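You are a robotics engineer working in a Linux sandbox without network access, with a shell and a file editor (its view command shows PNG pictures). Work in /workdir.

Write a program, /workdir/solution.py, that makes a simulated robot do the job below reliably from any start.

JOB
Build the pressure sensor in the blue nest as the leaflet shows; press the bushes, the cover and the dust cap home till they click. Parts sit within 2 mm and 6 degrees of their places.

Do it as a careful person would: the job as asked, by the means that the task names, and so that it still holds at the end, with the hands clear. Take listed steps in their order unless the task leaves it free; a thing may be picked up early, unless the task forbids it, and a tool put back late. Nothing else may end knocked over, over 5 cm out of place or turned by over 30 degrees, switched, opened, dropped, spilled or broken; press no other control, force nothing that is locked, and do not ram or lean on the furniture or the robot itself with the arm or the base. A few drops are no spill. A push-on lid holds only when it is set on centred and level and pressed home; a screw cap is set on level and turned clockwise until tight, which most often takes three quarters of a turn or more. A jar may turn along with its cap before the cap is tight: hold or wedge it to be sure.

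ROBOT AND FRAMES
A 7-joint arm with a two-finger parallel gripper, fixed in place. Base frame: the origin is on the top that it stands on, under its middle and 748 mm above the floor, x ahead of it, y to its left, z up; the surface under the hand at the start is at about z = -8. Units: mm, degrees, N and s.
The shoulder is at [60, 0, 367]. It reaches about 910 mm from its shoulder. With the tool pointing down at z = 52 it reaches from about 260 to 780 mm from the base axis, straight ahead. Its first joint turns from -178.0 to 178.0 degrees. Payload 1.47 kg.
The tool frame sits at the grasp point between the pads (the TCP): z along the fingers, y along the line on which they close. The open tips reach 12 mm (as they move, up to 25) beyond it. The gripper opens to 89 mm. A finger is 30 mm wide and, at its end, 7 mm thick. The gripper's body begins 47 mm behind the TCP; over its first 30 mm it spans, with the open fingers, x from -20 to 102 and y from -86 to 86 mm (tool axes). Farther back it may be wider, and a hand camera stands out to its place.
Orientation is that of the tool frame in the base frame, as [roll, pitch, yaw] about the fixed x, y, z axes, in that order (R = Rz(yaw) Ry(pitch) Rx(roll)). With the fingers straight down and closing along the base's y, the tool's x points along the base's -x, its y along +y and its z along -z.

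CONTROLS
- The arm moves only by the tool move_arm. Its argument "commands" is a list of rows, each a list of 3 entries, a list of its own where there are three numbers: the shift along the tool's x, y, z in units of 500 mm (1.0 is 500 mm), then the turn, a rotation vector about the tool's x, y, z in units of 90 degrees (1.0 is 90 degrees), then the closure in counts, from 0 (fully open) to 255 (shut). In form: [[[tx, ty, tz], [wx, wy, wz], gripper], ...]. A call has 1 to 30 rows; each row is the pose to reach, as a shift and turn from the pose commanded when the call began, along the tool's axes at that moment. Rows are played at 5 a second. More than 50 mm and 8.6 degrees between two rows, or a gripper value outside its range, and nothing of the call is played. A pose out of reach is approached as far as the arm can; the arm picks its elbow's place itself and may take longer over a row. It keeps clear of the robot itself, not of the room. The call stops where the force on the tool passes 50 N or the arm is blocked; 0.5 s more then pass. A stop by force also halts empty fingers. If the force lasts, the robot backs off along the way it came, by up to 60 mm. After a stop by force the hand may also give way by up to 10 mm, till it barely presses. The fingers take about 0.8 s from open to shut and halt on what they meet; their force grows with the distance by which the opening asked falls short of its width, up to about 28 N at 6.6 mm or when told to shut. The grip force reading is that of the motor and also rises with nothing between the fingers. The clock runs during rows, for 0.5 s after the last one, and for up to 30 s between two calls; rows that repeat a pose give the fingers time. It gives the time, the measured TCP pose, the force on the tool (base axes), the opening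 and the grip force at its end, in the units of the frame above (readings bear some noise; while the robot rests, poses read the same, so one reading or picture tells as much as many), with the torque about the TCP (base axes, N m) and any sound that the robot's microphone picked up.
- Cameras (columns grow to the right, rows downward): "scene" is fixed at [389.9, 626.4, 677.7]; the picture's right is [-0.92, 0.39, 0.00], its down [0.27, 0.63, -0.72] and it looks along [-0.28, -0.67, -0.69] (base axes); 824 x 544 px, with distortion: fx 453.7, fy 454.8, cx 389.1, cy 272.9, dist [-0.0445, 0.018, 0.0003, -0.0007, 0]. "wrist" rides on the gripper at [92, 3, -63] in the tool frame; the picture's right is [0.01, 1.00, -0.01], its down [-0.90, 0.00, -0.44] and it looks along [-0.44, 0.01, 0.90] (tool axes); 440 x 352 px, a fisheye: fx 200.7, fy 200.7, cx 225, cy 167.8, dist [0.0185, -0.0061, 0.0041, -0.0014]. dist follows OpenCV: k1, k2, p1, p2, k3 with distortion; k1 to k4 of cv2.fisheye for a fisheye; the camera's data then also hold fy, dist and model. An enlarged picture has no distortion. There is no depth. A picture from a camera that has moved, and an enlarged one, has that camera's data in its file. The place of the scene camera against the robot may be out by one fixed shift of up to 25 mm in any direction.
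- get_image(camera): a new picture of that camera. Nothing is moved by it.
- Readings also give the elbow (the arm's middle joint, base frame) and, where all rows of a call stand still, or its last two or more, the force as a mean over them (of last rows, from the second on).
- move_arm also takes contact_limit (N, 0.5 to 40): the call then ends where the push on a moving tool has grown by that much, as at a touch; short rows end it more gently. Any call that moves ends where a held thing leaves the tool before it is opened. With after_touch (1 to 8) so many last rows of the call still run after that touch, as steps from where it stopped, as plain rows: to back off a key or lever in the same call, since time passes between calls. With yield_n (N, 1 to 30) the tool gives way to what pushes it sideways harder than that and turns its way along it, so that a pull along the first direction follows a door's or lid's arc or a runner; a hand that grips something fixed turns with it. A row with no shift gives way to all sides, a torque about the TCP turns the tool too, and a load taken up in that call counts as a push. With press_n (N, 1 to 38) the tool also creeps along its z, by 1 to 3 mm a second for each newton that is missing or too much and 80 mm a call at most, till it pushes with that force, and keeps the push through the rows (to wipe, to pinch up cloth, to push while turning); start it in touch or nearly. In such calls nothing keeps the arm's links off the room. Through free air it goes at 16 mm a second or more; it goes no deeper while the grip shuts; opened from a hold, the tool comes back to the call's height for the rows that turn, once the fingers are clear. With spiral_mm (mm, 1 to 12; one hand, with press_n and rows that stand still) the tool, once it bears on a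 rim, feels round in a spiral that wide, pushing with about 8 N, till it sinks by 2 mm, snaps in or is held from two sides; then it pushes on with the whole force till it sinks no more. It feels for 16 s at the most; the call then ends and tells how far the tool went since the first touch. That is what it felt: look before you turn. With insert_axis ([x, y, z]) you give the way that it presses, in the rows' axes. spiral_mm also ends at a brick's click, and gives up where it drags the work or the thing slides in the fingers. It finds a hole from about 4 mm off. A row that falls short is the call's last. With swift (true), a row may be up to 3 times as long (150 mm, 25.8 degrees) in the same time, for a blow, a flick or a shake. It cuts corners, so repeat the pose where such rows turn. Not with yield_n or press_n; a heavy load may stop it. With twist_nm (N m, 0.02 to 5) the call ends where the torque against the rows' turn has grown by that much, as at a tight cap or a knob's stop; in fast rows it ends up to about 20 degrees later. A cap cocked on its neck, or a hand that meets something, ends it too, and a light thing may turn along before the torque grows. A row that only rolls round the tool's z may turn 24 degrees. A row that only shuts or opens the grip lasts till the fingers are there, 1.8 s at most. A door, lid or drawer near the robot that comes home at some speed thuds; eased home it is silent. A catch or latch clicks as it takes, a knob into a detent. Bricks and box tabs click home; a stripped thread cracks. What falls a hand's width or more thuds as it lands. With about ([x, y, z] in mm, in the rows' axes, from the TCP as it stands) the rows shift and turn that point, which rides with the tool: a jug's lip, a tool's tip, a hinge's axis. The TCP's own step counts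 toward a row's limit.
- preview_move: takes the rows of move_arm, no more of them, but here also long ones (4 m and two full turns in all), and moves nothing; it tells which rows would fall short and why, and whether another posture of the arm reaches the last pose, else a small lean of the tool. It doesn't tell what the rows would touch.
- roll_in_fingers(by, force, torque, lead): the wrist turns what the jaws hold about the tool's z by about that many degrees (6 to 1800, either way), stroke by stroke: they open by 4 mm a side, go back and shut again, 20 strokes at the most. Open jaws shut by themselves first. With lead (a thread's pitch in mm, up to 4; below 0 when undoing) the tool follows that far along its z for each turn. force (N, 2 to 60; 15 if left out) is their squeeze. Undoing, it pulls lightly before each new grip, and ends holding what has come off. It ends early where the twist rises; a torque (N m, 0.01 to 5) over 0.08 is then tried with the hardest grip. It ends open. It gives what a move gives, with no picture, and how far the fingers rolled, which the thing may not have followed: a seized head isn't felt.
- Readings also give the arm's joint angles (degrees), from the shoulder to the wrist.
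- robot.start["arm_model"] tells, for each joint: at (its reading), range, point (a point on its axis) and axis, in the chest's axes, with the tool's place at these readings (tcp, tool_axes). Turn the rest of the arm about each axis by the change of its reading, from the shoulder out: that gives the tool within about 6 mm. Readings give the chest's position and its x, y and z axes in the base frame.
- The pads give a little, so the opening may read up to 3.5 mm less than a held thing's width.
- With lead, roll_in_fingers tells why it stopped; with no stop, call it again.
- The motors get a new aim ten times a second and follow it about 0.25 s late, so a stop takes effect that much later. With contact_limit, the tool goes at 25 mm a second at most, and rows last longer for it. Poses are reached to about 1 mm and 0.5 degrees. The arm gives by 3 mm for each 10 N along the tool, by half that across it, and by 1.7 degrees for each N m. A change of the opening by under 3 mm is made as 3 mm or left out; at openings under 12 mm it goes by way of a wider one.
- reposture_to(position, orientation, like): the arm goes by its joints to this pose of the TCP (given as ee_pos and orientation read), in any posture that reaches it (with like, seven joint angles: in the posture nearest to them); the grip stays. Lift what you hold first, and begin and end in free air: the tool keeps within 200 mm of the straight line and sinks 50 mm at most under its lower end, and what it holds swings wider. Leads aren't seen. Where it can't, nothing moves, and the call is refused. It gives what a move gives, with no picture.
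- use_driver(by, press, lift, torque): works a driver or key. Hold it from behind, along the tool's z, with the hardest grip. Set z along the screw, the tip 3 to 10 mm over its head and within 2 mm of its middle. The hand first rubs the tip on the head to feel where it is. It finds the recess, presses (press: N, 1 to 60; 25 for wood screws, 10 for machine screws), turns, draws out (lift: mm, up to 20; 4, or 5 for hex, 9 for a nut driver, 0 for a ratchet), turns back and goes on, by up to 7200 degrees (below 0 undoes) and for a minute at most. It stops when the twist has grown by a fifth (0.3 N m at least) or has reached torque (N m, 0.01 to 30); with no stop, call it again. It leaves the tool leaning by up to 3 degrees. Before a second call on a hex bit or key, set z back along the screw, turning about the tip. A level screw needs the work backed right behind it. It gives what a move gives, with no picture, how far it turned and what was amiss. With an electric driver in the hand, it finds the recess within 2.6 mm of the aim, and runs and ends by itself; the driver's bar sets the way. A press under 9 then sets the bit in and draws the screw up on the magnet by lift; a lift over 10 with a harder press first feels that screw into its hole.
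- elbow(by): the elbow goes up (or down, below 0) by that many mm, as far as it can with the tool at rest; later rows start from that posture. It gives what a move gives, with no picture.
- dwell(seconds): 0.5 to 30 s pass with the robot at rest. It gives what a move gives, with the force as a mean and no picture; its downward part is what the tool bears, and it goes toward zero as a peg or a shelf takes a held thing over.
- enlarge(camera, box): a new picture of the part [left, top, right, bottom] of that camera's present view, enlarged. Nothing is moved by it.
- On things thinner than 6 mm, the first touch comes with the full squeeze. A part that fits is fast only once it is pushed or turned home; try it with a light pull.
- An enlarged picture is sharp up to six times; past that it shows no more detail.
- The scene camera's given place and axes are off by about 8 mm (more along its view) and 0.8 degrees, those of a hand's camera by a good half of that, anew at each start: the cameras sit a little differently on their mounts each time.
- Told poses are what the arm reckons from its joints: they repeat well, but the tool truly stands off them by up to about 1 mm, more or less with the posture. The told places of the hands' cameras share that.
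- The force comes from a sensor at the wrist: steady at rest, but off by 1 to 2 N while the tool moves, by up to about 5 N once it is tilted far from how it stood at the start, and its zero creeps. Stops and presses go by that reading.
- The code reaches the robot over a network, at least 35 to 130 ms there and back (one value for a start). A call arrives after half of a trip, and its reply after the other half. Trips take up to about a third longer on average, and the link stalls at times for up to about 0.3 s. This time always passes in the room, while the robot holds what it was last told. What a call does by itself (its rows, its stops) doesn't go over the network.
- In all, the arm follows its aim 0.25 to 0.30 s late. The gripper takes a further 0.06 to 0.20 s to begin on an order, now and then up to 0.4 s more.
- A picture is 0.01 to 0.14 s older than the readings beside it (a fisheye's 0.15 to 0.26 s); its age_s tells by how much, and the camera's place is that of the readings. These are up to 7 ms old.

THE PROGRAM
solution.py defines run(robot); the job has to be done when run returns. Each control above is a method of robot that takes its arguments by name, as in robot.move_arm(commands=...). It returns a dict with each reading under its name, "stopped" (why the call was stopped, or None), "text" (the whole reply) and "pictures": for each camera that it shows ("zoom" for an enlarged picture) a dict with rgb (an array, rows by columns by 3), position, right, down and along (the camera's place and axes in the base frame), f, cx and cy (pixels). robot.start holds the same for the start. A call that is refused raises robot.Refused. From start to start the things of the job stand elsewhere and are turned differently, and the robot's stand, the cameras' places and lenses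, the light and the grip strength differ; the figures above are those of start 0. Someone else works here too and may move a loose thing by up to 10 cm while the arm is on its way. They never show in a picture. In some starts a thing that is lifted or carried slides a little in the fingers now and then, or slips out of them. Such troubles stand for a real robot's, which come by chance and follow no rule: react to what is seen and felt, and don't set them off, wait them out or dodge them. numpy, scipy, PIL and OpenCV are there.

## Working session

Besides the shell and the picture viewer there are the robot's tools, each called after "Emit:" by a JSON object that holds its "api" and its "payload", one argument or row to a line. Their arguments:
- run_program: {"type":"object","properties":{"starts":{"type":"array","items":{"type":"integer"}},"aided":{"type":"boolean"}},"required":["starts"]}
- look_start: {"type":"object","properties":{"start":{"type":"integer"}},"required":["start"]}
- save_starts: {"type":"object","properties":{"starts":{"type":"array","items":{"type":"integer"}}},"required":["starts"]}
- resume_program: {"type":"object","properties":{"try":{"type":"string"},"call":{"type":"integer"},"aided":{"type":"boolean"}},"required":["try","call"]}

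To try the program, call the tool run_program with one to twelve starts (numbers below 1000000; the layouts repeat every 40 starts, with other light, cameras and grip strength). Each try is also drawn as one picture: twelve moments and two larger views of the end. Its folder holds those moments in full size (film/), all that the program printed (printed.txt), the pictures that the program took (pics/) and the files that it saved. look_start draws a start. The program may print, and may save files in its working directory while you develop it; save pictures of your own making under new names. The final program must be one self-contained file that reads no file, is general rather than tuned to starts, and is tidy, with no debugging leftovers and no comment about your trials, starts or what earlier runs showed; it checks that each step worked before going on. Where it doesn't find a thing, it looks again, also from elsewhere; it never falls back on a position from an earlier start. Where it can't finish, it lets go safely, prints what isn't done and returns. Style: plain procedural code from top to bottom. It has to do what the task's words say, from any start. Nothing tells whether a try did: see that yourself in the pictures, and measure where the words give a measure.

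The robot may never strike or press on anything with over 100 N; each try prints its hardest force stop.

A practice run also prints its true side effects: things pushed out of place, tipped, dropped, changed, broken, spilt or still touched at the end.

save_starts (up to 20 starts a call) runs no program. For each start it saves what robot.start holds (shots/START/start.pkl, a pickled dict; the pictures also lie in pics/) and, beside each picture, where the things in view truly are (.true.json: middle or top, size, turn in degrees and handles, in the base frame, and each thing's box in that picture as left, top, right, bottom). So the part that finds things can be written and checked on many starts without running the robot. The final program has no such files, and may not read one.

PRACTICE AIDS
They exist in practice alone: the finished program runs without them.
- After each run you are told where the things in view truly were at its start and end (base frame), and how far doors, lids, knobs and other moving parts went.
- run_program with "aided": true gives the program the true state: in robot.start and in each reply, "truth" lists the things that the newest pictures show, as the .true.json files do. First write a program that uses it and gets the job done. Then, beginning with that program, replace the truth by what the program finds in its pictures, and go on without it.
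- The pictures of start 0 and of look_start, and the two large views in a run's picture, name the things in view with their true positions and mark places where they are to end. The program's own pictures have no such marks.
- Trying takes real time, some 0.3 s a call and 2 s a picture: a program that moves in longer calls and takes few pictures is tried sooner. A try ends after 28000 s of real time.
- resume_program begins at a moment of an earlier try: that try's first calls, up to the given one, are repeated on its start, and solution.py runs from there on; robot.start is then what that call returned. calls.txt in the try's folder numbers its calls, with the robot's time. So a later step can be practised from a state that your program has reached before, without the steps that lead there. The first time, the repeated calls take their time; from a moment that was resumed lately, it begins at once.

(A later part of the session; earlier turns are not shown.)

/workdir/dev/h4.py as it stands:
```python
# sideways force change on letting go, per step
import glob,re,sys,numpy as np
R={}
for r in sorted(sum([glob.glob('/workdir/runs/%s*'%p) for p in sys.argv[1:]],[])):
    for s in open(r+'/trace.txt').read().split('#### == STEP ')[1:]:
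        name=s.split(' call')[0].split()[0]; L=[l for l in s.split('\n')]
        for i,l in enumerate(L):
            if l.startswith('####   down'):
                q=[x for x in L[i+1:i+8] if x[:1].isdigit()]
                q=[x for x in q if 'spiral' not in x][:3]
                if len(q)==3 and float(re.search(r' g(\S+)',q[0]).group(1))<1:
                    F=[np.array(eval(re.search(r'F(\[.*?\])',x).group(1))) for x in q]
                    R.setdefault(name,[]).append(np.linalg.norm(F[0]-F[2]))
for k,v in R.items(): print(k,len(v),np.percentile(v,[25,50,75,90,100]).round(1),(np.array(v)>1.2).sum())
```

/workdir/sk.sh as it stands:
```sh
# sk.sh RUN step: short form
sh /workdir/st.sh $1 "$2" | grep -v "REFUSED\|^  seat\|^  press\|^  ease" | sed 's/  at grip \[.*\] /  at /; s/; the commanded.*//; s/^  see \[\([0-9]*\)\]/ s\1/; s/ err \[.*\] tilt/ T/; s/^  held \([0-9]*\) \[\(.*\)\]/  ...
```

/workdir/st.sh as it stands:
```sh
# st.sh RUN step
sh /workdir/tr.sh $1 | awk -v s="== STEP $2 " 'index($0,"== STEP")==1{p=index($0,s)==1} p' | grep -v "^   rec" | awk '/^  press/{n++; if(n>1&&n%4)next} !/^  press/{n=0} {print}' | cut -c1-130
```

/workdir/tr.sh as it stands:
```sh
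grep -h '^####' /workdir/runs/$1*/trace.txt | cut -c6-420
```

```bash
cd /workdir && python3 dev/sum.py 062; python3 dev/h4.py 062; sh sk.sh 062_start284 gasket | cut -c1-170 | head -150
```

```text
062_start280 L0 OK survey refused5 | housing:spiral1 | block:spiral1 | board:end[ 0.8 -1.3  0.4] 
062_start281 L1 OK gasket:ease2,F40 | board:end[ 1.1 -0.8  0.3] | cap:spiral1 
062_start283 L3 OK gasket:at grip3,down2,LOST1,ease4,F40 | block:spiral1,ease2 | seal:at grip2,like0.29 
062_start284 L4 FAIL survey refused5 | touch ['-3.93'] | block:spiral1 | gasket:at grip5,LOST2,end[35.  -0.8 46. ] 
062_start289 L9 OK survey refused5 | touch ['-1.29'] | gasket:end[ 0.4 -1.4  0.1] 
062_start293 L13 OK touch ['1.92'] | housing:spiral1 | block:down2 | gasket:ease2 | board:end[ 1.  -1.1  0.7] | cap:at grip2,spiral1,end[0.5 1.1 0.5] 
062_start297 L17 OK housing:at grip2,LOST1 | block:spiral1 | gasket:at grip2,LOST1 | cover:spiral1 
062_start301 L21 OK bush 2:at grip2 | gasket:ease2 | board:end[ 0.9 -1.1  0.3] | cap:spiral1 
062_start303 L23 OK survey refused10 | bush 2:at grip2,down2,spiral1 | gasket:at grip2,LOST1,end[1.6 0.4 0.2] | board:end[ 1.  -1.1  0. ] | cover:spiral1 
062_start308 L28 OK survey refused5 | touch ['2.43'] | block:down3,LOST1 | board:end[ 0.8 -1.1  0.9] | seal:like0.44 | cap:at grip2,LOST1 
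062_start313 L33 OK survey refused5 | cap:spiral1 
062_start318 L38 OK  
housing 12 [0.2 0.3 0.4 0.4 0.4] 0
bush 24 [0.3 0.4 0.5 0.6 0.9] 0
block 12 [0.3 0.4 0.6 0.7 1.6] 1
board 12 [0.2 0.3 0.4 0.6 0.6] 0
ring 12 [0.3 0.4 0.5 0.6 0.6] 0
gasket 13 [0.2 0.4 0.5 1.6 2.8] 2
cover 11 [0.3 0.4 0.4 0.5 0.6] 0
seal 10 [0.2 0.3 0.4 0.6 0.6] 0
cap 11 [0.2 0.2 0.4 0.6 0.6] 0
== STEP gasket call 269; s69 0.98 lean 0.0 
M [399.2 -13. 7.8] t 456.9; s70 0.99 lean 0.0 ; at 0.89 slant 0; grip 3.7 3.7; ! 284 [302.2, 358.4, 91.5] the held thing left the tool;LOST gasket 0.0 [304. 329. 68.]; s7
M [ 90. -18.9 12.3] t 488.6; s72 0.94 lean 12.7 ; at 0.27 slant 13; grip 3.7 3.7; h73 [ 0.46 -0.83 0.17 -0.42 0.06 0.11] 0.83; h74 [ 0.48 -0.75 -0.46 -0.97 0.7 -0.77] 0.8
M [ 1.5 5.1 11.7] t 531.8; square 51.7 67.7 0.0 [0.1, -0.4, 0.3]; square 51.7 63.6 0.1 [0.2, -0.3, 0.2]; square 51.7 59.6 0.1 [0.1, -0.3, 0.2]; square 51.7 55.9 0.1 [0.0,
M [ 9.4 16.8 10.1] t 596.2; s81 0.94 lean 11.6 ; at 5.72 slant 12; s83 0.94 lean 11.5 
M [ 1.2 5.4 11.5] t 657.1; square 51.7 68.1 0.1 [-0.2, -0.2, 0.2]; square 51.7 64.0 0.0 [-0.2, -0.2, 0.2]; square 51.7 59.9 0.0 [-0.1, -0.3, 0.2]; square 51.7 55.9 0.0 [-
M [ 1.1 5.3 11.5] t 701.6; ! 406 [253.8, 286.3, 59.0] stopped in row 2: the held thing left the tool; ! 419 [252.2, 286.4, 57.3] stopped in row 7: the held thing left the
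M [10.2 3.8 12.2] t 777.3; drag [-8.51073722 -8.51073722 0. ]; s92 0.95 lean 13.1 
M [ 8.7 8.1 13.2] t 824.0; square 51.7 68.1 0.0 [-0.5, 0.0, 0.4]; square 51.7 64.0 0.1 [-0.2, -0.1, 0.2]; square 51.7 59.9 0.1 [-0.2, -0.1, 0.2]; square 51.7 56.2 0.3 [-2
M [ 5.1 4.9 12.7] t 871.6; s97 0.81 lean 12.3 ; at 0.24 slant 32; grip 3.7 3.7; h98 [ 0.33 -0.71 0.1 -0.15 -2.31 -0.28] 0.91; s100 0.98 lean 0.3 ; s101 0.98 lean 0.0 
M [147.9 -28.6 18.1] t 947.8; s102 0.98 lean 0.0 ; at 0.74 slant 0; grip 3.7 3.7; ! 504 [246.2, 329.8, 87.5] the held thing left the tool;LOST gasket 0.0 [234. 301. 62.];
M [34.6 -0.4 46.2] t 1032.6; drag [-25.53221166 25.53221166 0. ]; s109 0.87 lean 32.6 
M [34.9 -0.6 46.1] t 1073.5; drag [-25.53221166 25.53221166 0. ]; s111 0.88 lean 32.6 
M [35. -0.7 46.1] t 1108.9; drag [-25.53221166 25.53221166 0. ]; s113 0.87 lean 32.6 
M [35.2 -0.9 46. ] t 1147.7; drag [-25.53221166 25.53221166 0. ]; s115 0.88 lean 32.6 
M [35. -0.6 46.1] t 1185.7; drag [-25.53221166 25.53221166 0. ]; s117 0.88 lean 32.6 
M [34.9 -0.6 46.1] t 1227.1; drag [-25.53221166 25.53221166 0. ]; s119 0.88 lean 32.6 
M [34.8 -0.6 46.1] t 1265.3; drag [-25.53221166 25.53221166 0. ]; s121 0.88 lean 32.5 
M [35.1 -1. 46.1] t 1307.5; drag [-25.53221166 25.53221166 0. ]; s123 0.87 lean 32.6 
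M [35. -1. 46.1] t 1345.8; drag [-25.53221166 25.53221166 0. ]; s125 0.86 lean 32.5 
M [35.1 -0.8 46. ] t 1387.1; drag [-25.53221166 25.53221166 0. ]; s127 0.87 lean 32.6 
M [35. -0.6 46.1] t 1425.1; drag [-25.53221166 25.53221166 0. ]; s129 0.87 lean 32.6 
M [35. -0.9 46. ] t 1466.6; drag [-25.53221166 25.53221166 0. ]; s131 0.88 lean 32.6 
M [35.1 -0.7 46.1] t 1503.9; drag [-25.53221166 25.53221166 0. ]; s133 0.89 lean 32.5 
M [35.4 -0.7 46. ] t 1544.8; drag [-25.53221166 25.53221166 0. ]; s135 0.86 lean 32.6 
M [34.8 -0.7 46. ] t 1579.5; drag [-25.53221166 25.53221166 0. ]; s137 0.87 lean 32.5 
M [35.1 -0.7 46. ] t 1619.3; drag [-25.53221166 25.53221166 0. ]; s139 0.88 lean 32.5 
M [35. -0.9 46. ] t 1655.7; drag [-25.53221166 25.53221166 0. ]; s141 0.87 lean 32.6 
M [35.2 -0.8 46.1] t 1695.1; drag [-25.53221166 25.53221166 0. ]; s143 0.88 lean 32.5 
M [34.9 -0.7 46. ] t 1732.3; drag [-25.53221166 25.53221166 0. ]; s145 0.88 lean 32.6 
M [35. -0.8 46. ] t 1774.6; drag [-25.53221166 25.53221166 0. ];Not done: the gasket could not be fitted. Still to be fitted: gasket, cover, seal, cap.;
```

View /workdir/runs/062_start284/film.png

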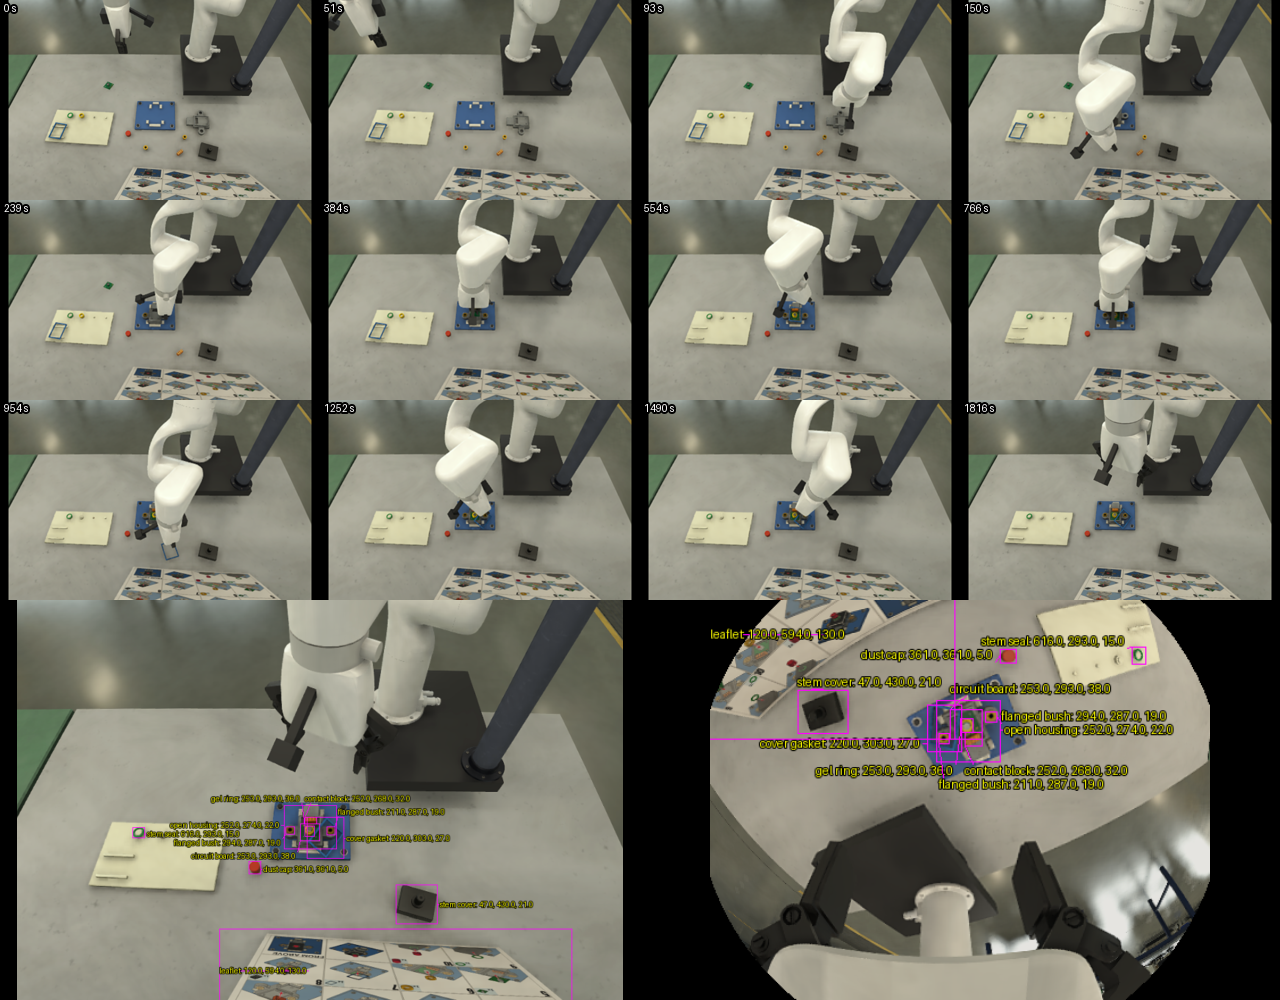

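```bash
cd /workdir && sh sk.sh 062_start284 gasket | head -13; echo; sh sk.sh 062_start283 gasket | cut -c1-1500
```

```text
== STEP gasket call 269; s69 0.98 lean 0.0 
M [399.2 -13. 7.8] t 456.9; s70 0.99 lean 0.0 ; at 0.89 slant 0; grip 3.7 3.7; ! 284 [302.2, 358.4, 91.5] the held thing left the tool;LOST gasket 0.0 [304. 329. 68.]; s71 0.85 lean 12.0 
M [ 90. -18.9 12.3] t 488.6; s72 0.94 lean 12.7 ; at 0.27 slant 13; grip 3.7 3.7; h73 [ 0.46 -0.83 0.17 -0.42 0.06 0.11] 0.83; h74 [ 0.48 -0.75 -0.46 -0.97 0.7 -0.77] 0.82; down (0, 0) [ -0.37 -0.32 -10.5 ] [-0.2 0.1 0. ] [-0.4, -0.1, 0.8]; s76 0.94 lean 11.6 
M [ 1.5 5.1 11.7] t 531.8; square 51.7 67.7 0.0 [0.1, -0.4, 0.3]; square 51.7 63.6 0.1 [0.2, -0.3, 0.2]; square 51.7 59.6 0.1 [0.1, -0.3, 0.2]; square 51.7 55.9 0.1 [0.0, -0.4, 0.1]; square 51.7 52.5 1.7 [-1.8, -0.4, 2.4]; square 51.7 60.3 0.0 [-0.1, -0.2, 0.2]; square 66.1 82.5 0.0 [-0.1, -0.3, 0.2]; square 66.1 78.4 0.1 [0.1, -0.2, 0.3]; square 66.1 74.4 0.1 [0.1, -0.2, 0.2]; square 66.1 70.3 0.2 [0.1, -0.2, 0.2]; square 66.1 66.2 0.0 [0.0, -0.2, 0.2]; square 66.1 74.4 0.0 [0.0, -0.2, 0.2]; s80 0.61 lean 10.0 
M [ 9.4 16.8 10.1] t 596.2; s81 0.94 lean 11.6 ; at 5.72 slant 12; s83 0.94 lean 11.5 
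M [ 1.2 5.4 11.5] t 657.1; square 51.7 68.1 0.1 [-0.2, -0.2, 0.2]; square 51.7 64.0 0.0 [-0.2, -0.2, 0.2]; square 51.7 59.9 0.0 [-0.1, -0.3, 0.2]; square 51.7 55.9 0.0 [-0.2, -0.1, 0.5]; square 51.7 52.5 0.9 [-1.3, -0.4, 2.7]; square 51.7 60.3 0.0 [-0.2, -0.2, 0.3]; square 66.1 82.5 0.0 [-0.1, -0.2, 0.3]; square 66.1 78.4 0.1 [-0.2, -0.2, 0.3]; square 66.1 74.4 0.1 [-0.1, -0.1, 0.3]; square 66.1 70.3 0.1 [-0.2, -0.2, 0.4]; square 66.1 66.2 0.2 [-0.2, -0.1, 0.3]; square 66.1 74.4 0.1 [-0.2, -0.1, 0.3]; s87 0.92 lean 11.5 
M [ 1.1 5.3 11.5] t 701.6; ! 406 [253.8, 286.3, 59.0] stopped in row 2: the held thing left the tool; ! 419 [252.2, 286.4, 57.3] stopped in row 7: the held thing left the tool; s90 0.83 lean 12.2 
M [10.2 3.8 12.2] t 777.3; drag [-8.51073722 -8.51073722 0. ]; s92 0.95 lean 13.1 
M [ 8.7 8.1 13.2] t 824.0; square 51.7 68.1 0.0 [-0.5, 0.0, 0.4]; square 51.7 64.0 0.1 [-0.2, -0.1, 0.2]; square 51.7 59.9 0.1 [-0.2, -0.1, 0.2]; square 51.7 56.2 0.3 [-2.2, -0.3, 1.7]; square 51.7 53.3 2.3 [-4.2, -0.4, 3.3]; square 51.7 59.6 0.0 [-0.2, 0.1, 0.0]; square 66.1 82.5 0.1 [-0.3, -0.1, 0.0]; square 66.1 77.7 0.1 [-0.2, -0.1, -0.1]; square 66.1 74.4 0.0 [-0.3, 0.0, 0.0]; square 66.1 69.6 0.0 [-0.3, -0.1, 0.0]; square 66.1 67.0 0.0 [-0.3, -0.1, -0.1]; square 66.1 74.4 0.1 [-0.3, 0.0, 0.0]; s95 0.94 lean 12.7 
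M [ 5.1 4.9 12.7] t 871.6; s97 0.81 lean 12.3 ; at 0.24 slant 32; grip 3.7 3.7; h98 [ 0.33 -0.71 0.1 -0.15 -2.31 -0.28] 0.91; s100 0.98 lean 0.3 ; s101 0.98 lean 0.0 
M [147.9 -28.6 18.1] t 947.8; s102 0.98 lean 0.0 ; at 0.74 slant 0; grip 3.7 3.7; ! 504 [246.2, 329.8, 87.5] the held thing left the tool;LOST gasket 0.0 [234. 301. 62.]; s103 0.31 lean 0.2 ; s104 0.34 lean 0.2 ; s106 0.81 lean 32.7 ; s107 0.8 lean 32.8 
M [34.6 -0.4 46.2] t 1032.6; drag [-25.53221166 25.53221166 0. ]; s109 0.87 lean 32.6 
M [34.9 -0.6 46.1] t 1073.5; drag [-25.53221166 25.53221166 0. ]; s111 0.88 lean 32.6 

== STEP gasket call 270; s69 0.98 lean 0.0 
M [333.1 -13.7 18.7] t 444.6; s70 0.98 lean 0.0 ; at 0.09 slant 0; grip 3.8 3.6; ! 285 [334.4, 285.9, 84.8] the held thing left the tool;LOST gasket 0.0 [334. 254. 60.]; s71 0.87 lean 9.2 
M [10.2 9.7 10.2] t 476.9; s72 0.81 lean 9.6 ; at -0.5 slant 11; grip 3.8 4.0; h73 [ 0.13 -0.09 0.36 0.39 -0.75 -0.1 ] 0.78; h74 [-0.34 -0.07 0.17 -0.32 -0.34 -0.04] 0.86; down (0, 0) [ 3.82 0.41 -10.29] [ 0. -0. -0.] [0.2, 0.1, 0.5]; s76 0.89 lean 2.3 
M [0.3 7.9 2.4] t 520.6; ! 331 [332.7, 256.8, 52.6] stopped in row 3: the held thing left the tool; ! 344 [333.6, 256.7, 50.1] stopped in row 2: the held thing left the tool; s79 0.83 lean 11.9 
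M [ 1.3 5.2 11.9] t 567.1; square 53.5 70.0 0.0 [0.4, 0.0, -0.1]; square 53.5 65.3 0.1 [0.1, 0.1, 0.2]; square 53.5 62.0 0.1 [0.1, 0.0, 0.0]; square 53.5 57.1 0.0 [0.0, -0.1, -0.1]; square 53.5 54.1 0.6 [0.6, -0.1, 0.9]; square 53.5 61.1 0.1 [-0.1, 0.4, -0.1]; square 68.4 84.5 0.0 [0.0, 0.2, 0.1]; square 68.4 80.5 0.0 [-0.1, 0.2, 0.0]; square 68.4 77.2 0.2 [0.0, 0.2, 0.0]; square 68.4 72.3 0.1 [0.0, 0.0, 0.0]; square 68.4 69.3 0.2 [-0.1, 0.3, 0.1]; square 68.4 77.2 0.0 [0.0, 0.1, -0.1]; s83 0.78 lean 11.7 
M [ 1.7 5.5 11.7] t 633.9; ! 394 [333.4, 251.2, 50.7] stopped in row 1: the held thing left the tool; s86 0.76 lean 8.7 
M [11.9 6.5 8.9] t 700.1; s87 0.79 lean 8.8 ; at 1.25 slant 22; grip 3.8 4.0; h88 [ 0.2 0.35 0.01 -0.33 -0.03 -0.22] 0.86; h89 [-0.14 -0.13 0.05 0.12 -0.06 -0.04] 0.89; down (0, 0) [ -4. -0.23 -10.01] [-0. -0.1 -0.1] [0.0, -0.4, 0.3]; s91 0.86 lean 3.4 
M [0.4 8.4 3.4] t 778.5; ! 467 [332.6, 257.4, 52.3] stopped in row 10: the held thing left the tool; s94 0.72 lean 1.1 
M [1.1 5. 1.1] t 834.1; square 53.5 70.0 0.1 [0.2, 0.0, 0.1]; square 53.5 66.0 0.1 [0.3, -0.1, 0.4]; square 53.5 62.0 0.1 [0.4, 0.1, 0.4]; square 53.5 58.1 0.0 [0.2, 0.0, 0.3]; square 53.5 54.1 0.0 [0.1, 0.1, 0.2]; square 53.5 62.0 0.1 [0.3, 0.1, 0.2]; square 68.4 84.2 0.0 [0.2, -0.3, 0.3]; square 68.4 80.9 0.1 [0.1, 0.1, 0.2]; square 68.4 76.9 0.0 [0.0, -0.2, 0.3]; square 68.4 72.9 0.0 [-0.1, -0.1, 0.3]; square 68.4 68.6 0.0 [0.2, 0.1, 0.5]; square 68.4 76.9 0.0 [0.0, 0.1, 0.2]; s98 0.72 lean 1.1 
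M [1. 5. 1.2] t 900.8; s101 0.83 lean 0.0 
M [0.6 0.4 0.2] t 954.1;
```

```bash
cd /workdir && cat src/p1*
```

```text
"""Builds the PS-60 pressure sensor in the blue nest.

Lengths are in mm and angles in degrees; a pose is a 4 x 4 matrix, in the base
frame unless said otherwise.  The drawings of the parts are nominal; their
common scale is measured on the nest.
"""
import functools
import itertools

import cv2
import numpy as np
from numpy.linalg import inv, norm
from scipy.optimize import least_squares
from scipy.spatial import ConvexHull
from scipy.spatial.transform import Rotation

SHOULDER = np.array([60.0, 0.0, 0.0])
UP = np.array([0.0, 0.0, 1.0])
WIDE = 88.8
LIFT = 52
# How far the arm gives, upward and away from its shoulder, for each newton that it pushes down.
GIVE_UP, GIVE_OUT = 0.35, 0.19

# The leaflet's steps: each part, what it sits on, its seat there, and three heights over that seat: where the
# part begins to enter, how low the fingers can take it, and how low it has to be before they may let go.
STEPS = {
    "housing": ("nest", (0, 12, 0), 7, -1, 3),
    "bush 1": ("housing", (40, 0, 1), 13, 5.5, 8.5),
    "bush 2": ("housing", (-40, 0, 1), 13, 5.5, 8.5),
    "block": ("housing", (0, -19, 13), 7, 2.7, 4.7),
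    "board": ("housing", (0, 6, 20), 5, -1, 2.8),
    "ring": ("board", (0, 0, 1.6), 13, 2.2, 10),
    "gasket": ("housing", (0, 0, 16), 9, 9.6, 11),
    "cover": ("housing", (0, 0, 20), 5, -1, 3),
    "seal": ("cover", (0, 0, 22.6), 23.4, 18, 22.4),
    "cap": ("cover", (0, 0, 33), 13, -1, 9),
}
ROUND = tuple(range(0, 360, 15))
# The ways to grip each part: the spot, how far the fingertips go past it, the width there, the hand's headings.
GRIPS = {
    "housing": [((0, -5, 22), 5, 42, (90, -90)), ((0, 0, 22), 5, 56, (0, 180)), ((0, -50, 10), 7, 32, (90, -90))]
               + [((43 * s, 0, 8), 6, 25.6, (0, 180)) for s in (1, -1)],
    "bush": [((0, 0, 15), 4.5, 16, ROUND), ((0, 0, 3), 4.5, 11.9, ROUND)],
    "block": [((0, 0, z), 3.5, *across) for z in (14, 3) for across in ((10, (0, 180)), (24, (90, -90)))],
    "board": [((0, 0, 11), 4.5, 12, ROUND)] + [((0, 13 * s, 1), 3.5, 35, (90, -90)) for s in (1, -1)]
             + [((13 * s, 0, 1), 3.5, 36, (0, 180)) for s in (1, -1)] + [((0, 0, 12), 2, 12, ROUND)],
    "ring": [((0, 0, 5.5), 3, 19, ROUND)],
    "gasket": [((0, 30.2 * s, 3), 3, 3.6, (0, 180)) for s in (1, -1)]
              + [((23.2 * s, y, 3), 3, 3.6, (90, -90)) for y in (7, -7, 21, -21) for s in (1, -1)],
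    "cover": [((0, 0, 13), 7, 50, (90, -90)), ((0, 0, 34), 9, 15, ROUND), ((0, 0, 13), 7, 64, (0, 180))],
    "seal": [((0, 0, 2), 3, 24, ROUND)],
    "cap": [((0, 0, z), 6, 20.4, ROUND) for z in (11, 4)],
}
# The pushes that take each part home: the height over its seat at which the fingertips end, their opening,
# their headings, and the greatest force.
PUSHES = {
    "housing": [(20, 0, (90, -90), 8)],
    "bush": [(17, 0, ROUND, 45)],
    "block": [(18.4, 0, ROUND, 12)],
    "board": [(14.6, 0, ROUND, 5)],
    "ring": [(8, 14, ROUND, 19)],
    "gasket": [(4, 45.3, (90, -90), 42)],
    "cover": [(46, 0, ROUND, 45)],
    "seal": [(23.4, 0, ROUND, 42), (4, 16.8, ROUND, 42)],
    "cap": [(16, 0, ROUND, 45)],
}
CLICKING = ("bush", "cover", "cap")
RUBBER = ("ring", "seal")
# The least turn about its upright after which a part looks the same; 0 for round ones.
PERIODS = {"housing": 360, "bush": 0, "block": 180, "board": 360, "ring": 0, "gasket": 180, "cover": 180,
           "seal": 0, "cap": 0}
# The leans at which a part may come to rest after a tumble.
LEANS = {"housing": (90, 180), "bush": (81, 180), "block": (90, 180), "board": (134, 180), "ring": (90,),
         "gasket": (), "cover": (90, 133), "seal": (), "cap": (90, 180)}
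# The lean from which each part still settles back on its base.
SLACKS = {"housing": 25, "bush": 10, "block": 14, "board": 40, "ring": 45, "gasket": 40, "cover": 25, "seal": 40,
          "cap": 24}
# The hues of the coloured parts; the others are dark grey.
HUES = {"cap": 3, "block": 28, "bush": 41, "ring": 47, "board": 125, "seal": 133, "gasket": 218}
# Where the kitting tray holds the soft parts.
STANDS = {"ring": (2, -42, 15), "seal": (52, -42, 15), "gasket": (80, 30, 15)}

# How freely a fit may shift and turn a part that need not rest on a level.
FREE = (2, 2, 3, 4, 4, 4)

# What is known of the robot and the bench during a run.
S = {}


# ---------------------------------------------------------------- poses

def frame(shift=(0, 0, 0), turn=(0, 0, 0)):
    pose = np.eye(4)
    pose[:3, :3] = cv2.Rodrigues(np.radians(np.array(turn, float)))[0]
    pose[:3, 3] = shift
    return pose


def spin(angle):
    return frame(turn=(0, 0, angle))


def raised(pose, by):
    return frame(UP * by) @ pose


def backed(tool, by):
    return tool @ frame(-UP * by)


def tool_frame(point, heading, tilt=0.0):
    """Fingers down, camera toward the heading; a tilt swings the fingers that way."""
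    return frame(point, (0, 0, heading)) @ frame(turn=(180, 0, 0)) @ frame(turn=(0, tilt, 0))


def moved(pose, points):
    return np.asarray(points, float) @ pose[:3, :3].T + pose[:3, 3]


def turn_of(pose):
    return Rotation.from_matrix(pose[:3, :3]).as_rotvec(degrees=True)


def bearing(vector):
    return np.degrees(np.arctan2(vector[1], vector[0]))


def lean(pose):
    return float(np.degrees(np.arccos(np.clip(pose[2, 2], -1, 1))))


def wrapped(angle, period=360):
    return (angle + period / 2) % period - period / 2


def polar(radius, angle, height):
    return SHOULDER + moved(spin(angle), (radius, 0, height))


def radius_of(point):
    return norm((point - SHOULDER)[:2])


# ---------------------------------------------------------------- shapes

def rectangle(x0, x1, y0, y1, z, inset=0.0):
    x0, x1 = min(x0, x1) + inset, max(x0, x1) - inset
    y0, y1 = min(y0, y1) + inset, max(y0, y1) - inset
    return np.array([[x0, y0, z], [x1, y0, z], [x1, y1, z], [x0, y1, z]], float)


def circle(x, y, radius, z):
    a = np.arange(32) * np.pi / 16
    return np.column_stack([x + 1.003 * radius * np.cos(a), y + 1.003 * radius * np.sin(a), z + 0 * a])


def box(x0, x1, y0, y1, z0, z1, chamfer=0.0):
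    """A box with its top edges chamfered."""
    levels = {(z0, 0.0), (z1 - chamfer, 0.0), (z1, chamfer)}
    return np.vstack([rectangle(x0, x1, y0, y1, z, inset) for z, inset in sorted(levels)])


def brick(x0, x1, y0, y1, z0, z1, chamfer):
    """A box with all its edges chamfered."""
    corners = box(x0, x1, y0, y1, z0, z1)
    inward = np.sign(corners.mean(0) - corners) * chamfer
    return np.vstack([corners + inward * (1 - axis) for axis in np.eye(3)])


def faces_of(solid):
    """The six flat faces of a brick, as loops."""
    faces = [solid[solid[:, axis] == end(solid[:, axis])] for axis in range(3) for end in (min, max)]
    return [np.unique(face, axis=0)[[0, 1, 3, 2]] for face in faces]


def lathe(x, y, *profile):
    return np.vstack([circle(x, y, radius, z) for radius, z in profile])


def fence(inner, outer, z0, z1, chamfer):
    """The four walls round a rectangle."""
    return ([brick(s * inner[0], s * outer[0], -outer[1], outer[1], z0, z1, chamfer) for s in (1, -1)]
            + [brick(1 - outer[0], outer[0] - 1, s * inner[1], s * outer[1], z0, z1, chamfer) for s in (1, -1)])


def shape(solids, loops=(), fillers=(), creases=(), scale=1.0):
    """Convex solids, whose outlines show, loops of further edges, fillers that only hide, and loops that may show."""
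    bodies = [body * scale for body in list(solids) + list(fillers)]
    corners = np.vstack(bodies)
    return {"solids": bodies[:len(solids)],
            "fillers": bodies[len(solids):],
            "loops": [loop * scale for loop in loops],
            "creases": [loop * scale for loop in creases],
            "planes": [np.unique(ConvexHull(body).equations.round(4), axis=0) for body in bodies],
            "balls": [(body.mean(0), norm(body - body.mean(0), axis=1).max()) for body in bodies],
            "layer": "smooth",
            "corners": corners,
            "middle": (corners.min(0) + corners.max(0)) / 2,
            "size": np.ptp(corners, axis=0).max()}


def joined(things):
    """One shape for several, which are pairs of shape and pose."""
    bodies = [[moved(pose, body) for form, pose in things for body in form[key]]
              for key in ("solids", "loops", "fillers", "creases")]
    return {**shape(*bodies), "layer": things[0][0]["layer"]}


def draw_shapes(scale):
    sides = (1, -1)
    guides = [(-22, 22, 44.5, 54.4), (-13, 13, -56.4, -46.5)]
    guides += [(s * 25.5, s * 35.4, 29, 43) for s in sides] + [(s * 16.5, s * 26.4, -44, -26) for s in sides]
    bolts = [(67 * s, 51 * t) for s in sides for t in sides]
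    row = (-1.5, -0.5, 0.5, 1.5)
    block = brick(-12, 12, -5, 5, 0, 17, 0.8)
    contacts = [(6 * i - 0.85, 6 * i + 0.85, -3.55, 3.55) for i in row]
    arc = np.radians(np.arange(-90, 91, 18))
    drawings = {
        "nest": ([box(-80, 80, -64, 64, -11, 0, 1.5)] + [box(*g, 0, 7, 1.9) for g in guides]
                 + [lathe(x, y, (7.3, 0), (7.3, 2)) for x, y in bolts],
                 [rectangle(*g, 7, 1.9) for g in guides],
                 [lathe(x, y, (6.5, 0), (6.5, 7.5)) for x, y in bolts]),
        "tray": ([box(-125, 125, -70, 70, 0, 8, 1)] + [box(49, 111, y - 3, y + 3, 8, 15, 1) for y in (8, 52)]
                 + [lathe(x, -42, (3, 8), (3, 18)) for x in (-98, -48)],
                 [], [lathe(x, -42, (r, 8), (r, 15)) for x, r in ((2, 8.7), (52, 11))]),
        "housing": ([brick(-25, 25, -32, 32, 0, 16, 0.3), brick(-16, 16, -58, -30, 0, 16, 0.5)]
                    + fence((18.7, 25.7), (21, 28), 15.5, 25, 0.5)
                    + [lathe(s * 40, 0, (13, 0), (13, 13)) for s in sides]
                    + [lathe(s * 12, 18, (1.5, 20), (1.5, 24.4), (0.9, 25)) for s in sides],
                    [circle(s * 40, 0, 6.2, 13.2) for s in sides]
                    + [rectangle(-12.35, 12.35, -24.35, -13.65, 20), rectangle(-25, 25, -32, 32, 15.9, 0.1)]
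                    + [circle(s * 40, 0, 12, 14) for s in sides],
                    [box(-20, 20, -27, 27, 16, 20), box(-34, 34, -11, 11, 0, 13)]),
        "bush": ([lathe(0, 0, (4.95, 0), (5.95, 1), (5.95, 14)), lathe(0, 0, (8, 13), (8, 17))],
                 [circle(0, 0, 4.15, 17), circle(0, 0, 8, 17), circle(0, 0, 4.15, 0)], []),
        "block": ([block], [rectangle(*contact, 18.4) for contact in contacts],
                  [box(*contact, 17, 18.4) for contact in contacts],
                  faces_of(block) + [rectangle(*contact, 17) for contact in contacts]),
        "board": ([brick(-17.5, 17.5, -18, 18, 0, 1.6, 0.3), box(-15, -9, -15, -10, 1.6, 2.8),
                   box(10, 14, -14, -11.6, 1.6, 2.6)],
                  [circle(s * 12, 12, 2, 1.6) for s in sides] + [circle(0, 0, 6, 13.6), circle(0, 0, 5, 14.6)]
                  + [rectangle(4 * i - 1.25, 4 * i + 1.25, -17.4, -13, 1.6) for i in row],
                  [lathe(0, 0, (6, 1.6), (6, 13.6), (5, 14.6))]),
        "ring": ([lathe(0, 0, (9.5, 0), (9.5, 8))], [circle(0, 0, r, z) for r in (6.33, 9.5) for z in (0, 8)], []),
        "gasket": (fence((21.35, 28.35), (25, 32), 0, 4, 0.5), [], [],
                   [rectangle(-25, 25, -32, 32, 3.8, inset) for inset in (0.2, 3.45)]),
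        "cover": ([brick(-25, 25, -32, 32, 0, 18.6, 0.7), lathe(0, 0, (11.95, 18.6), (11.95, 21.8), (11.15, 22.6)),
                   lathe(0, 0, (7.47, 22.6), (7.47, 44.8), (6.3, 46))],
                  [circle(0, 0, 6.3, 46)], []),
        "seal": ([lathe(0, 0, *zip(10 + 2 * np.cos(arc), 2 + 2 * np.sin(arc)))], [], []),
        "cap": ([lathe(0, 0, (10.17, 0), (10.17, 15), (9.17, 16))], [circle(0, 0, 9.17, 16), circle(0, 0, 7.8, 0)], []),
    }
    shapes = {name: shape(*drawing, scale=scale) for name, drawing in drawings.items()}
    for kind in HUES:
        shapes[kind]["layer"] = "tint"
    easel = np.array([[x, y, z] for x in (-210, 210) for y, z in ((-97, 0), (35, 267), (97, 0))], float)
    shapes["leaflet"] = shape([easel, box(-900, 900, 130, 200, 0, 900)])
    shapes["robot"] = shape([box(-138, 137, -130, 217, 66, 98), lathe(60, 0, (63, 98), (63, 420)),
                             lathe(-100, 170, (35, 98), (35, 900)), lathe(0, 0, (131, -10), (131, 66))])
    return shapes


def fingertip(width):
    """How far the fingertips reach beyond the TCP at this opening."""
    return np.sqrt(55 ** 2 - (width / 2 - 8.94) ** 2) - 30.04


def hand_boxes(width):
    """Pads, fingers, their ribs and links, the gripper's body and the camera, in the tool frame."""
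    z, y = fingertip(width), width / 2
    finger = [(15, y, y + 2, z - 38, z - 1), (16, y + 2, y + 7, z - 40, z),
              (8, y + 7, y + 14, z - 45, z - 11), (19, y, y + 28, z - 50, z - 33), (19, y, y + 48, -60, z - 48)]
    boxes = [(-x, x, s * y0, s * y1, z0, z1) for x, y0, y1, z0, z1 in finger for s in (1, -1)]
    return boxes + [(-24, 24, -65, 65, -77, -47), (-42, 42, -65, 65, -230, -77), (65, 108, -25, 25, -100, -47)]


def hand_shape(width):
    boxes = [box(*limits) for limits in hand_boxes(width)[:-1]]
    return shape(boxes[:6], fillers=boxes[6:])


@functools.lru_cache(64)
def hand_points(width):
    """Points all over the hand's surface, closest together on the fingers."""
    points = []
    for number, limits in enumerate(hand_boxes(width)):
        step = 2.5 if number < 4 else 5 if number < 6 else 12
        ticks = [np.linspace(a, b, 2 + int(abs(b - a) / step)) for a, b in zip(limits[::2], limits[1::2])]
        grid = np.stack(np.meshgrid(*ticks, indexing="ij"), -1)
        skin = np.ones(grid.shape[:3], bool)
        skin[1:-1, 1:-1, 1:-1] = False
        points.append(grid[skin])
    return np.vstack(points)


def clearance(points, things, enough=30.0):
    """The least distance of the points from things, which are pairs of shape and pose."""
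    least = enough
    for form, pose in things:
        local = moved(inv(pose), points)
        low, high = form["corners"].min(0) - least, form["corners"].max(0) + least
        local = local[((local > low) & (local < high)).all(1)]
        if len(local):
            least = min([least] + [(local @ p[:, :3].T + p[:, 3]).max(1).min() for p in form["planes"]])
    return least


def hidden(points, eye, things):
    """Which of the points the things hide from the eye."""
    gone = np.zeros(len(points), bool)
    for form, pose in things:
        local = moved(inv(pose), points)
        ray = moved(inv(pose), eye) - local
        unit = ray / norm(ray, axis=1)[:, None]
        for planes, (middle, radius) in zip(form["planes"], form["balls"]):
            near = np.flatnonzero(~gone & (norm(np.cross(middle - local, unit), axis=1) < radius))
            height = local[near] @ planes[:, :3].T + planes[:, 3] + 0.12
            slope = ray[near] @ planes[:, :3].T
            cut = -height / np.where(abs(slope) < 1e-9, 1e-9, slope)
            inward = slope < -1e-9
            gone[near] = np.where(inward, cut, 0).max(1, initial=0) < np.where(inward, 1, cut).min(1, initial=1)
    return gone
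```

```bash
cd /workdir && cat st.sh sk.sh; sh st.sh 062_start283 gasket | sed -n '4p;6p;8p;10p' | cut -c1-2500; python3 dev/h3.py 062 2>&1 | tail -20; cat dev/h3.py
```

```text
# st.sh RUN step
sh /workdir/tr.sh $1 | awk -v s="== STEP $2 " 'index($0,"== STEP")==1{p=index($0,s)==1} p' | grep -v "^   rec" | awk '/^  press/{n++; if(n>1&&n%4)next} !/^  press/{n=0} {print}' | cut -c1-130
# sk.sh RUN step: short form
sh /workdir/st.sh $1 "$2" | grep -v "REFUSED\|^  seat\|^  press\|^  ease" | sed 's/  at grip \[.*\] /  at /; s/; the commanded.*//; s/^  see \[\([0-9]*\)\]/ s\1/; s/ err \[.*\] tilt/ T/; s/^  held \([0-9]*\) \[\(.*\)\]/ h\1 [\2]/; s/  */ /g; s/\(grip [0-9.]* [0-9.]*\) .*/\1/' | tr '\n' ';' | sed 's/;[a-z]* *[12]* misfit/\nM/g'; echo
  see [70] 0.98 lean 0.0 
  grip 3.8 3.6 [-0.1 -0.1  0. ]
LOST gasket 0.0 [334. 254.  60.]
gasket misfit [10.2  9.7 10.2] t 476.9
062_start280 74 z9.2 n[ 0 -2] | 77 z6.3 n[ 2 -6] | 81 z-0.0 n[0 0]
062_start281 74 z6.8 n[ 0 -4] | 77 z3.9 n[0 0] | 80 z-0.2 n[0 0]
062_start283 76 z8.0 n[ 0 -2] | 79 z5.2 n[12  0] | 83 z5.5 n[12  0] | 91 z8.3 n[-3 -2] | 94 z5.1 n[ 1 -1] | 98 z5.0 n[ 1 -1] | 101 z0.4 n[0 0]
062_start284 76 z5.4 n[-12   0] | 81 z5.8 n[-12   0] | 83 z5.7 n[-11   0] | 87 z5.4 n[-11   0] | 95 z5.1 n[-13   0] | 97 z5.5 n[-12   0]
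062_start289 74 z5.5 n[ 0 -5] | 77 z6.0 n[-5  1] | 81 z-1.3 n[0 0]
062_start293 76 z7.2 n[ 0 -2] | 79 z3.6 n[ 7 -1] | 82 z0.4 n[0 0]
062_start301 79 z6.5 n[-2 -5] | 82 z0.4 n[0 0] | 86 z2.0 n[-1  1] | 89 z0.4 n[0 0]
exec(open('/workdir/dev/off.py').read())
for r in runs(*sys.argv[1:]):
    P=load(r); o=[]
    for i,p in enumerate(P):
        if p['tag']=='close_up' and 'fit' in p and p['fit'][0]=='gasket' and 'housing' in p['at']:
            S.update(at=dict(p['at'])); M=p['fit'][1]; seat=seats_of('gasket')[0]; off=inv(seat)@M
            if norm(off[:2,3])<8: o.append('%d z%.1f n%s'%(i,off[2,3],np.degrees(off[:2,2]).round().astype(int)))
    if len(o)>2: print(r[14:],' | '.join(o))
```

```bash
cd /workdir && cat src/p2*; cat dev/harness.py; ls runs/062_start283
```

```text
# ---------------------------------------------------------------- the arm

def forward(joints):
    """The tool's pose at these joint angles, and a point on and the direction of each axis."""
    arm = S["arm"]
    pose = frame(S["reply"]["chest position"])
    points, axes = [], []
    for axis, point, angle in zip(arm["axis"], arm["point"], np.subtract(joints, arm["at"])):
        points.append(moved(pose, point))
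        axes.append(pose[:3, :3] @ axis)
        link = frame(turn=np.multiply(axis, angle))
        link[:3, 3] = point - link[:3, :3] @ point
        pose = pose @ link
    tool = frame(arm["tcp"])
    tool[:3, :3] = np.transpose(arm["tool_axes"])
    return pose @ tool, np.array(points), np.array(axes)


def posture(pose):
    """Joint angles with the elbow up that reach the pose with some room to spare, or None."""
    flange = moved(pose, (0, 0, -247)) - SHOULDER - UP * 367
    if not 150 < norm(flange) < 724:
        return None
    side = bearing(flange)
    joints = np.array([side, 20, 0, 125, 0, 35, wrapped(side - bearing(pose[:3, 1]) - 90)])
    low, high = np.transpose(S["arm"]["range"]) + [[2], [-2]]
    # The elbow stays bent, and the upper arm keeps off the mast.
    low[3], high[0] = 33, 105
    ease = np.array([1, 1, 0.25, 1, 1, 1, 1])
    for _ in range(30):
        tool, points, axes = forward(joints)
        error = np.r_[pose[:3, 3] - tool[:3, 3], 200 * np.radians(turn_of(pose @ inv(tool)))]
        if norm(error) < 0.3:
            return joints if abs(joints[2]) < 45 else None
        jacobian = np.vstack([np.cross(axes, tool[:3, 3] - points).T, 200 * axes.T]) * ease
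        change = np.degrees(ease * (jacobian.T @ np.linalg.solve(jacobian @ jacobian.T + 25 * np.eye(6), error)))
        joints = np.clip(joints + change * min(1, 20 / abs(change).max()), low, high)
    return None


def note(reply):
    S["reply"] = reply
    S["tool"] = frame(reply["ee_pos"], Rotation.from_euler("xyz", reply["orientation"], degrees=True)
                      .as_rotvec(degrees=True))
    S["width"] = reply["gripper_width"]
    S["seated"] = S["seated"] or any(word in str(reply.get("heard")) for word in ("snap", "click"))


def play(poses, **guards):
    """Plays poses as rows and keeps track of the commanded pose.  True if nothing stopped them."""
    rows = []
    for pose in poses:
        step = inv(S["aim"]) @ pose
        rows.append([(step[:3, 3] / 500).tolist(), (turn_of(step) / 90).tolist(), S["closure"]])
    begin = S["aim"][:3, 3]
    if "press_n" in guards:
        guards["insert_axis"] = (-S["aim"][2, :3]).tolist()
    note(S["robot"].move_arm(commands=rows, **guards))
    stopped = S["reply"]["stopped"]
    S["aim"] = poses[-1].copy()
    if stopped and "row's line" in stopped:
        line = S["aim"][:3, 3] - begin
        S["aim"][:3, 3] = begin + line * ((S["tool"][:3, 3] - begin) @ line) / max(line @ line, 1e-9)
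    elif stopped:
        S["aim"] = S["tool"].copy()
    elif "press_n" in guards:
        S["aim"][2, 3] = S["tool"][2, 3] - GIVE_UP * guards["press_n"]
    return not stopped


def glide(goal, step=20.0, **guards):
    """Moves the tool along a straight line, by step mm a row."""
    begin = S["aim"]
    way = inv(begin) @ goal
    count = int(max(norm(way[:3, 3]) / step, norm(turn_of(way)) / 6)) + 1
    poses = [begin @ frame(way[:3, 3] * i / count, turn_of(way) * i / count) for i in range(1, count + 1)]
    return all(play(poses[i:i + 29] + [poses[i:i + 29][-1]], **guards) for i in range(0, count, 29))


def open_to(width):
    closure = int(np.clip(round((WIDE - width) / 0.3485), 0, 255))
    if closure != S["closure"]:
        S["closure"] = closure
        play([S["aim"]] * 2)


def surroundings(*but):
    """Everything known to stand about, as pairs of shape and pose."""
    return [(S["shapes"][kind_of(name)], pose) for name, pose in S["at"].items() if name not in but]


def kind_of(name):
    return name.split()[0]


def moving_points():
    """The hand and what it holds, in the tool frame."""
    points = hand_points(S["width"])[::3]
    if S["held"]:
        points = np.vstack([points, moved(S["grasp"], S["shapes"][kind_of(S["held"])]["corners"])])
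    return points


def room_at(pose, points):
    """The free room round points that ride with the tool."""
    points = moved(pose, points)
    return min(clearance(points, surroundings()), points[:, 2].min() - S["table"] - 12)


def swing_is_free(begin, end, points):
    """Whether the arm gets from one posture to the other with room all the way."""
    count = int(abs(end - begin).max() / 2.5) + 2
    poses = [forward(joints)[0] for joints in np.linspace(begin, end, count)]
    need = min(14, room_at(poses[0], points) - 1, room_at(poses[-1], points) - 1)
    return all(room_at(pose, points) >= need for pose in poses[1:-1])


def swing(goal, joints):
    try:
        note(S["robot"].reposture_to(
            position=goal[:3, 3].tolist(), like=joints.tolist(),
            orientation=Rotation.from_matrix(goal[:3, :3]).as_euler("xyz", degrees=True).tolist()))
    except S["robot"].Refused:
        return False
    arrived = not S["reply"]["stopped"] and norm(S["tool"][:3, 3] - goal[:3, 3]) < 5
    S["aim"] = (goal if arrived else S["tool"]).copy()
    return arrived


def aloft(pose, height):
    """A pose within reach at that height, as straight over the given one as can be, with its posture."""
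    point = pose[:3, 3]
    for margin in range(0, 300, 25):
        above = pose.copy()
        above[:3, 3] = polar(np.clip(radius_of(point), 120 + margin, 850 - margin), bearing(point - SHOULDER),
                             max(point[2], height))
        joints = posture(above)
        if joints is not None:
            return above, joints
    side = bearing(point - SHOULDER)
    above = tool_frame(polar(400, side, max(point[2], height)), side)
    return above, posture(above)


def travel(goal):
    """Takes the hand through free air to the goal, no higher than it has to.  True if it got there."""
    joints = posture(goal)
    if joints is None:
        return False
    points = moving_points()
    for height in (0, 100, 150, 230, 380):
        stops = [aloft(pose, height) for pose in (S["aim"], goal) if pose[2, 3] < height - 5] + [(goal, joints)]
        postures = [np.array(S["reply"]["joint angles"])] + [stop[1] for stop in stops]
        if all(swing_is_free(a, b, points) for a, b in zip(postures, postures[1:])):
            arrived = all(swing(*stop) for stop in stops)
            if arrived or S["reply"]["stopped"]:
                return arrived
    return False




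# ======== development harness
import pickle as _pk, time as _tm, traceback as _tb
_LOG=[]; np.set_printoptions(suppress=True,linewidth=220)
_snap=snap
def snap(point=None,radius=0.0):
    import sys
    p=_snap(point,radius)
    q={k:v for k,v in p.items() if k not in('smooth','hand','tint')}
    q.update(tag=sys._getframe(1).f_code.co_name,point=point,radius=radius,tool=S['tool'],width=S['width'],truth=_W.truth,mount=S['mount'],at=dict(S['at']),table=S['table'],scale=S.get('scale'),held=S['held'],grasp=S.get('grasp'),call=_W.n)
    p['id']=len(_LOG); _LOG.append(q); return p
class _W:
    truth=None; n=0
    def __init__(s,r): s.r=r; s.start=r.start; s.Refused=r.Refused
    def __getattr__(s,k):
        def f(**kw):
            try: o=getattr(s.r,k)(**kw)
            except s.r.Refused as e: print('   REFUSED',k,str(e)[:200],np.round(kw.get('position',0)),np.round(kw.get('like',0))); raise
            _W.n+=1
            if 'truth' in o: _W.truth=o['truth']
            if k in('move_arm','reposture_to'):
                _TR.append('%d %s %s %s %s F%s w%s g%s j%s %s %s %s'%(_W.n,o['t'],k[:3],o['ee_pos'],o['orientation'],o['ft_force'],o['gripper_width'],o['gripper_force'],[round(j) for j in o['joint angles']],{a:b for a,b in kw.items() if a not in('commands','position','like','orientation')} or '',(o['stopped'] or '')[:110],o.get('heard') or ''))
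                if o.get('heard') or (o['stopped'] and 'as much as was asked' not in o['stopped']): print('   !',_W.n,o['ee_pos'],o['stopped'],o.get('heard'))
            return o
        return f
_TR=[]
_print=print
def print(*a):
    t=' '.join(map(str,a)); _TR.append('#### '+t)
    if t.startswith(('Not done','The ','Traceback')) and 'DROP' not in t: _print(t)
_run=run
def run(robot):
    t=_tm.time(); c=_tm.process_time()
    try: _run(_W(robot))
    except Exception: print(_tb.format_exc())
    finally:
        _pk.dump(dict(pics=_LOG,S={k:v for k,v in S.items() if k not in('robot','shapes')}),open('log.pkl','wb'))
        open('trace.txt','w').write('\n'.join(_TR))
        _print('real %.0f cpu %.0f'%(_tm.time()-t,_tm.process_time()-c))
_NM={'open housing':'housing','flanged bush':'bush','contact block':'block','circuit board':'board','gel ring':'ring','cover gasket':'gasket','stem cover':'cover','stem seal':'seal','dust cap':'cap'}
def mark(p,name,pose): _LOG[p['id']]['fit']=(name,pose)
def report(name,pictures,shares):
    M=S['at'][name]; s=''
    for p in pictures: mark(p,name,M)
    ts=[t for t in _W.truth or [] if _NM.get(t['name'])==kind_of(name)]
    if ts:
        t=min(ts,key=lambda t:norm(t['centre']-M[:3,3])); s='err %s tilt %s'%((middle_of(name)-t['centre']).round(1),t.get('tilt'))
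    print('  see',[p['id'] for p in pictures],np.round(shares,2),'lean %.1f'%lean(M),s)
_assemble=assemble
def assemble(name):
    _pk.dump({k:v for k,v in S.items() if k not in('robot','shapes')},open('ck_%s.pkl'%name.replace(' ',''),'wb')); print('== STEP',name,'call',_W.n)
    return _assemble(name)
def restore(robot,run,name):
    S.update(_pk.load(open('/workdir/runs/%s/ck_%s.pkl'%(run,name.replace(' ','')),'rb'))); S.update(robot=robot,shapes=draw_shapes(S['scale']))
calls.txt
ck_block.pkl
ck_board.pkl
ck_bush1.pkl
ck_bush2.pkl
ck_cap.pkl
ck_cover.pkl
ck_gasket.pkl
ck_housing.pkl
ck_ring.pkl
ck_seal.pkl
film
film.png
log.pkl
pics
printed.txt
solution.py
trace.txt
```

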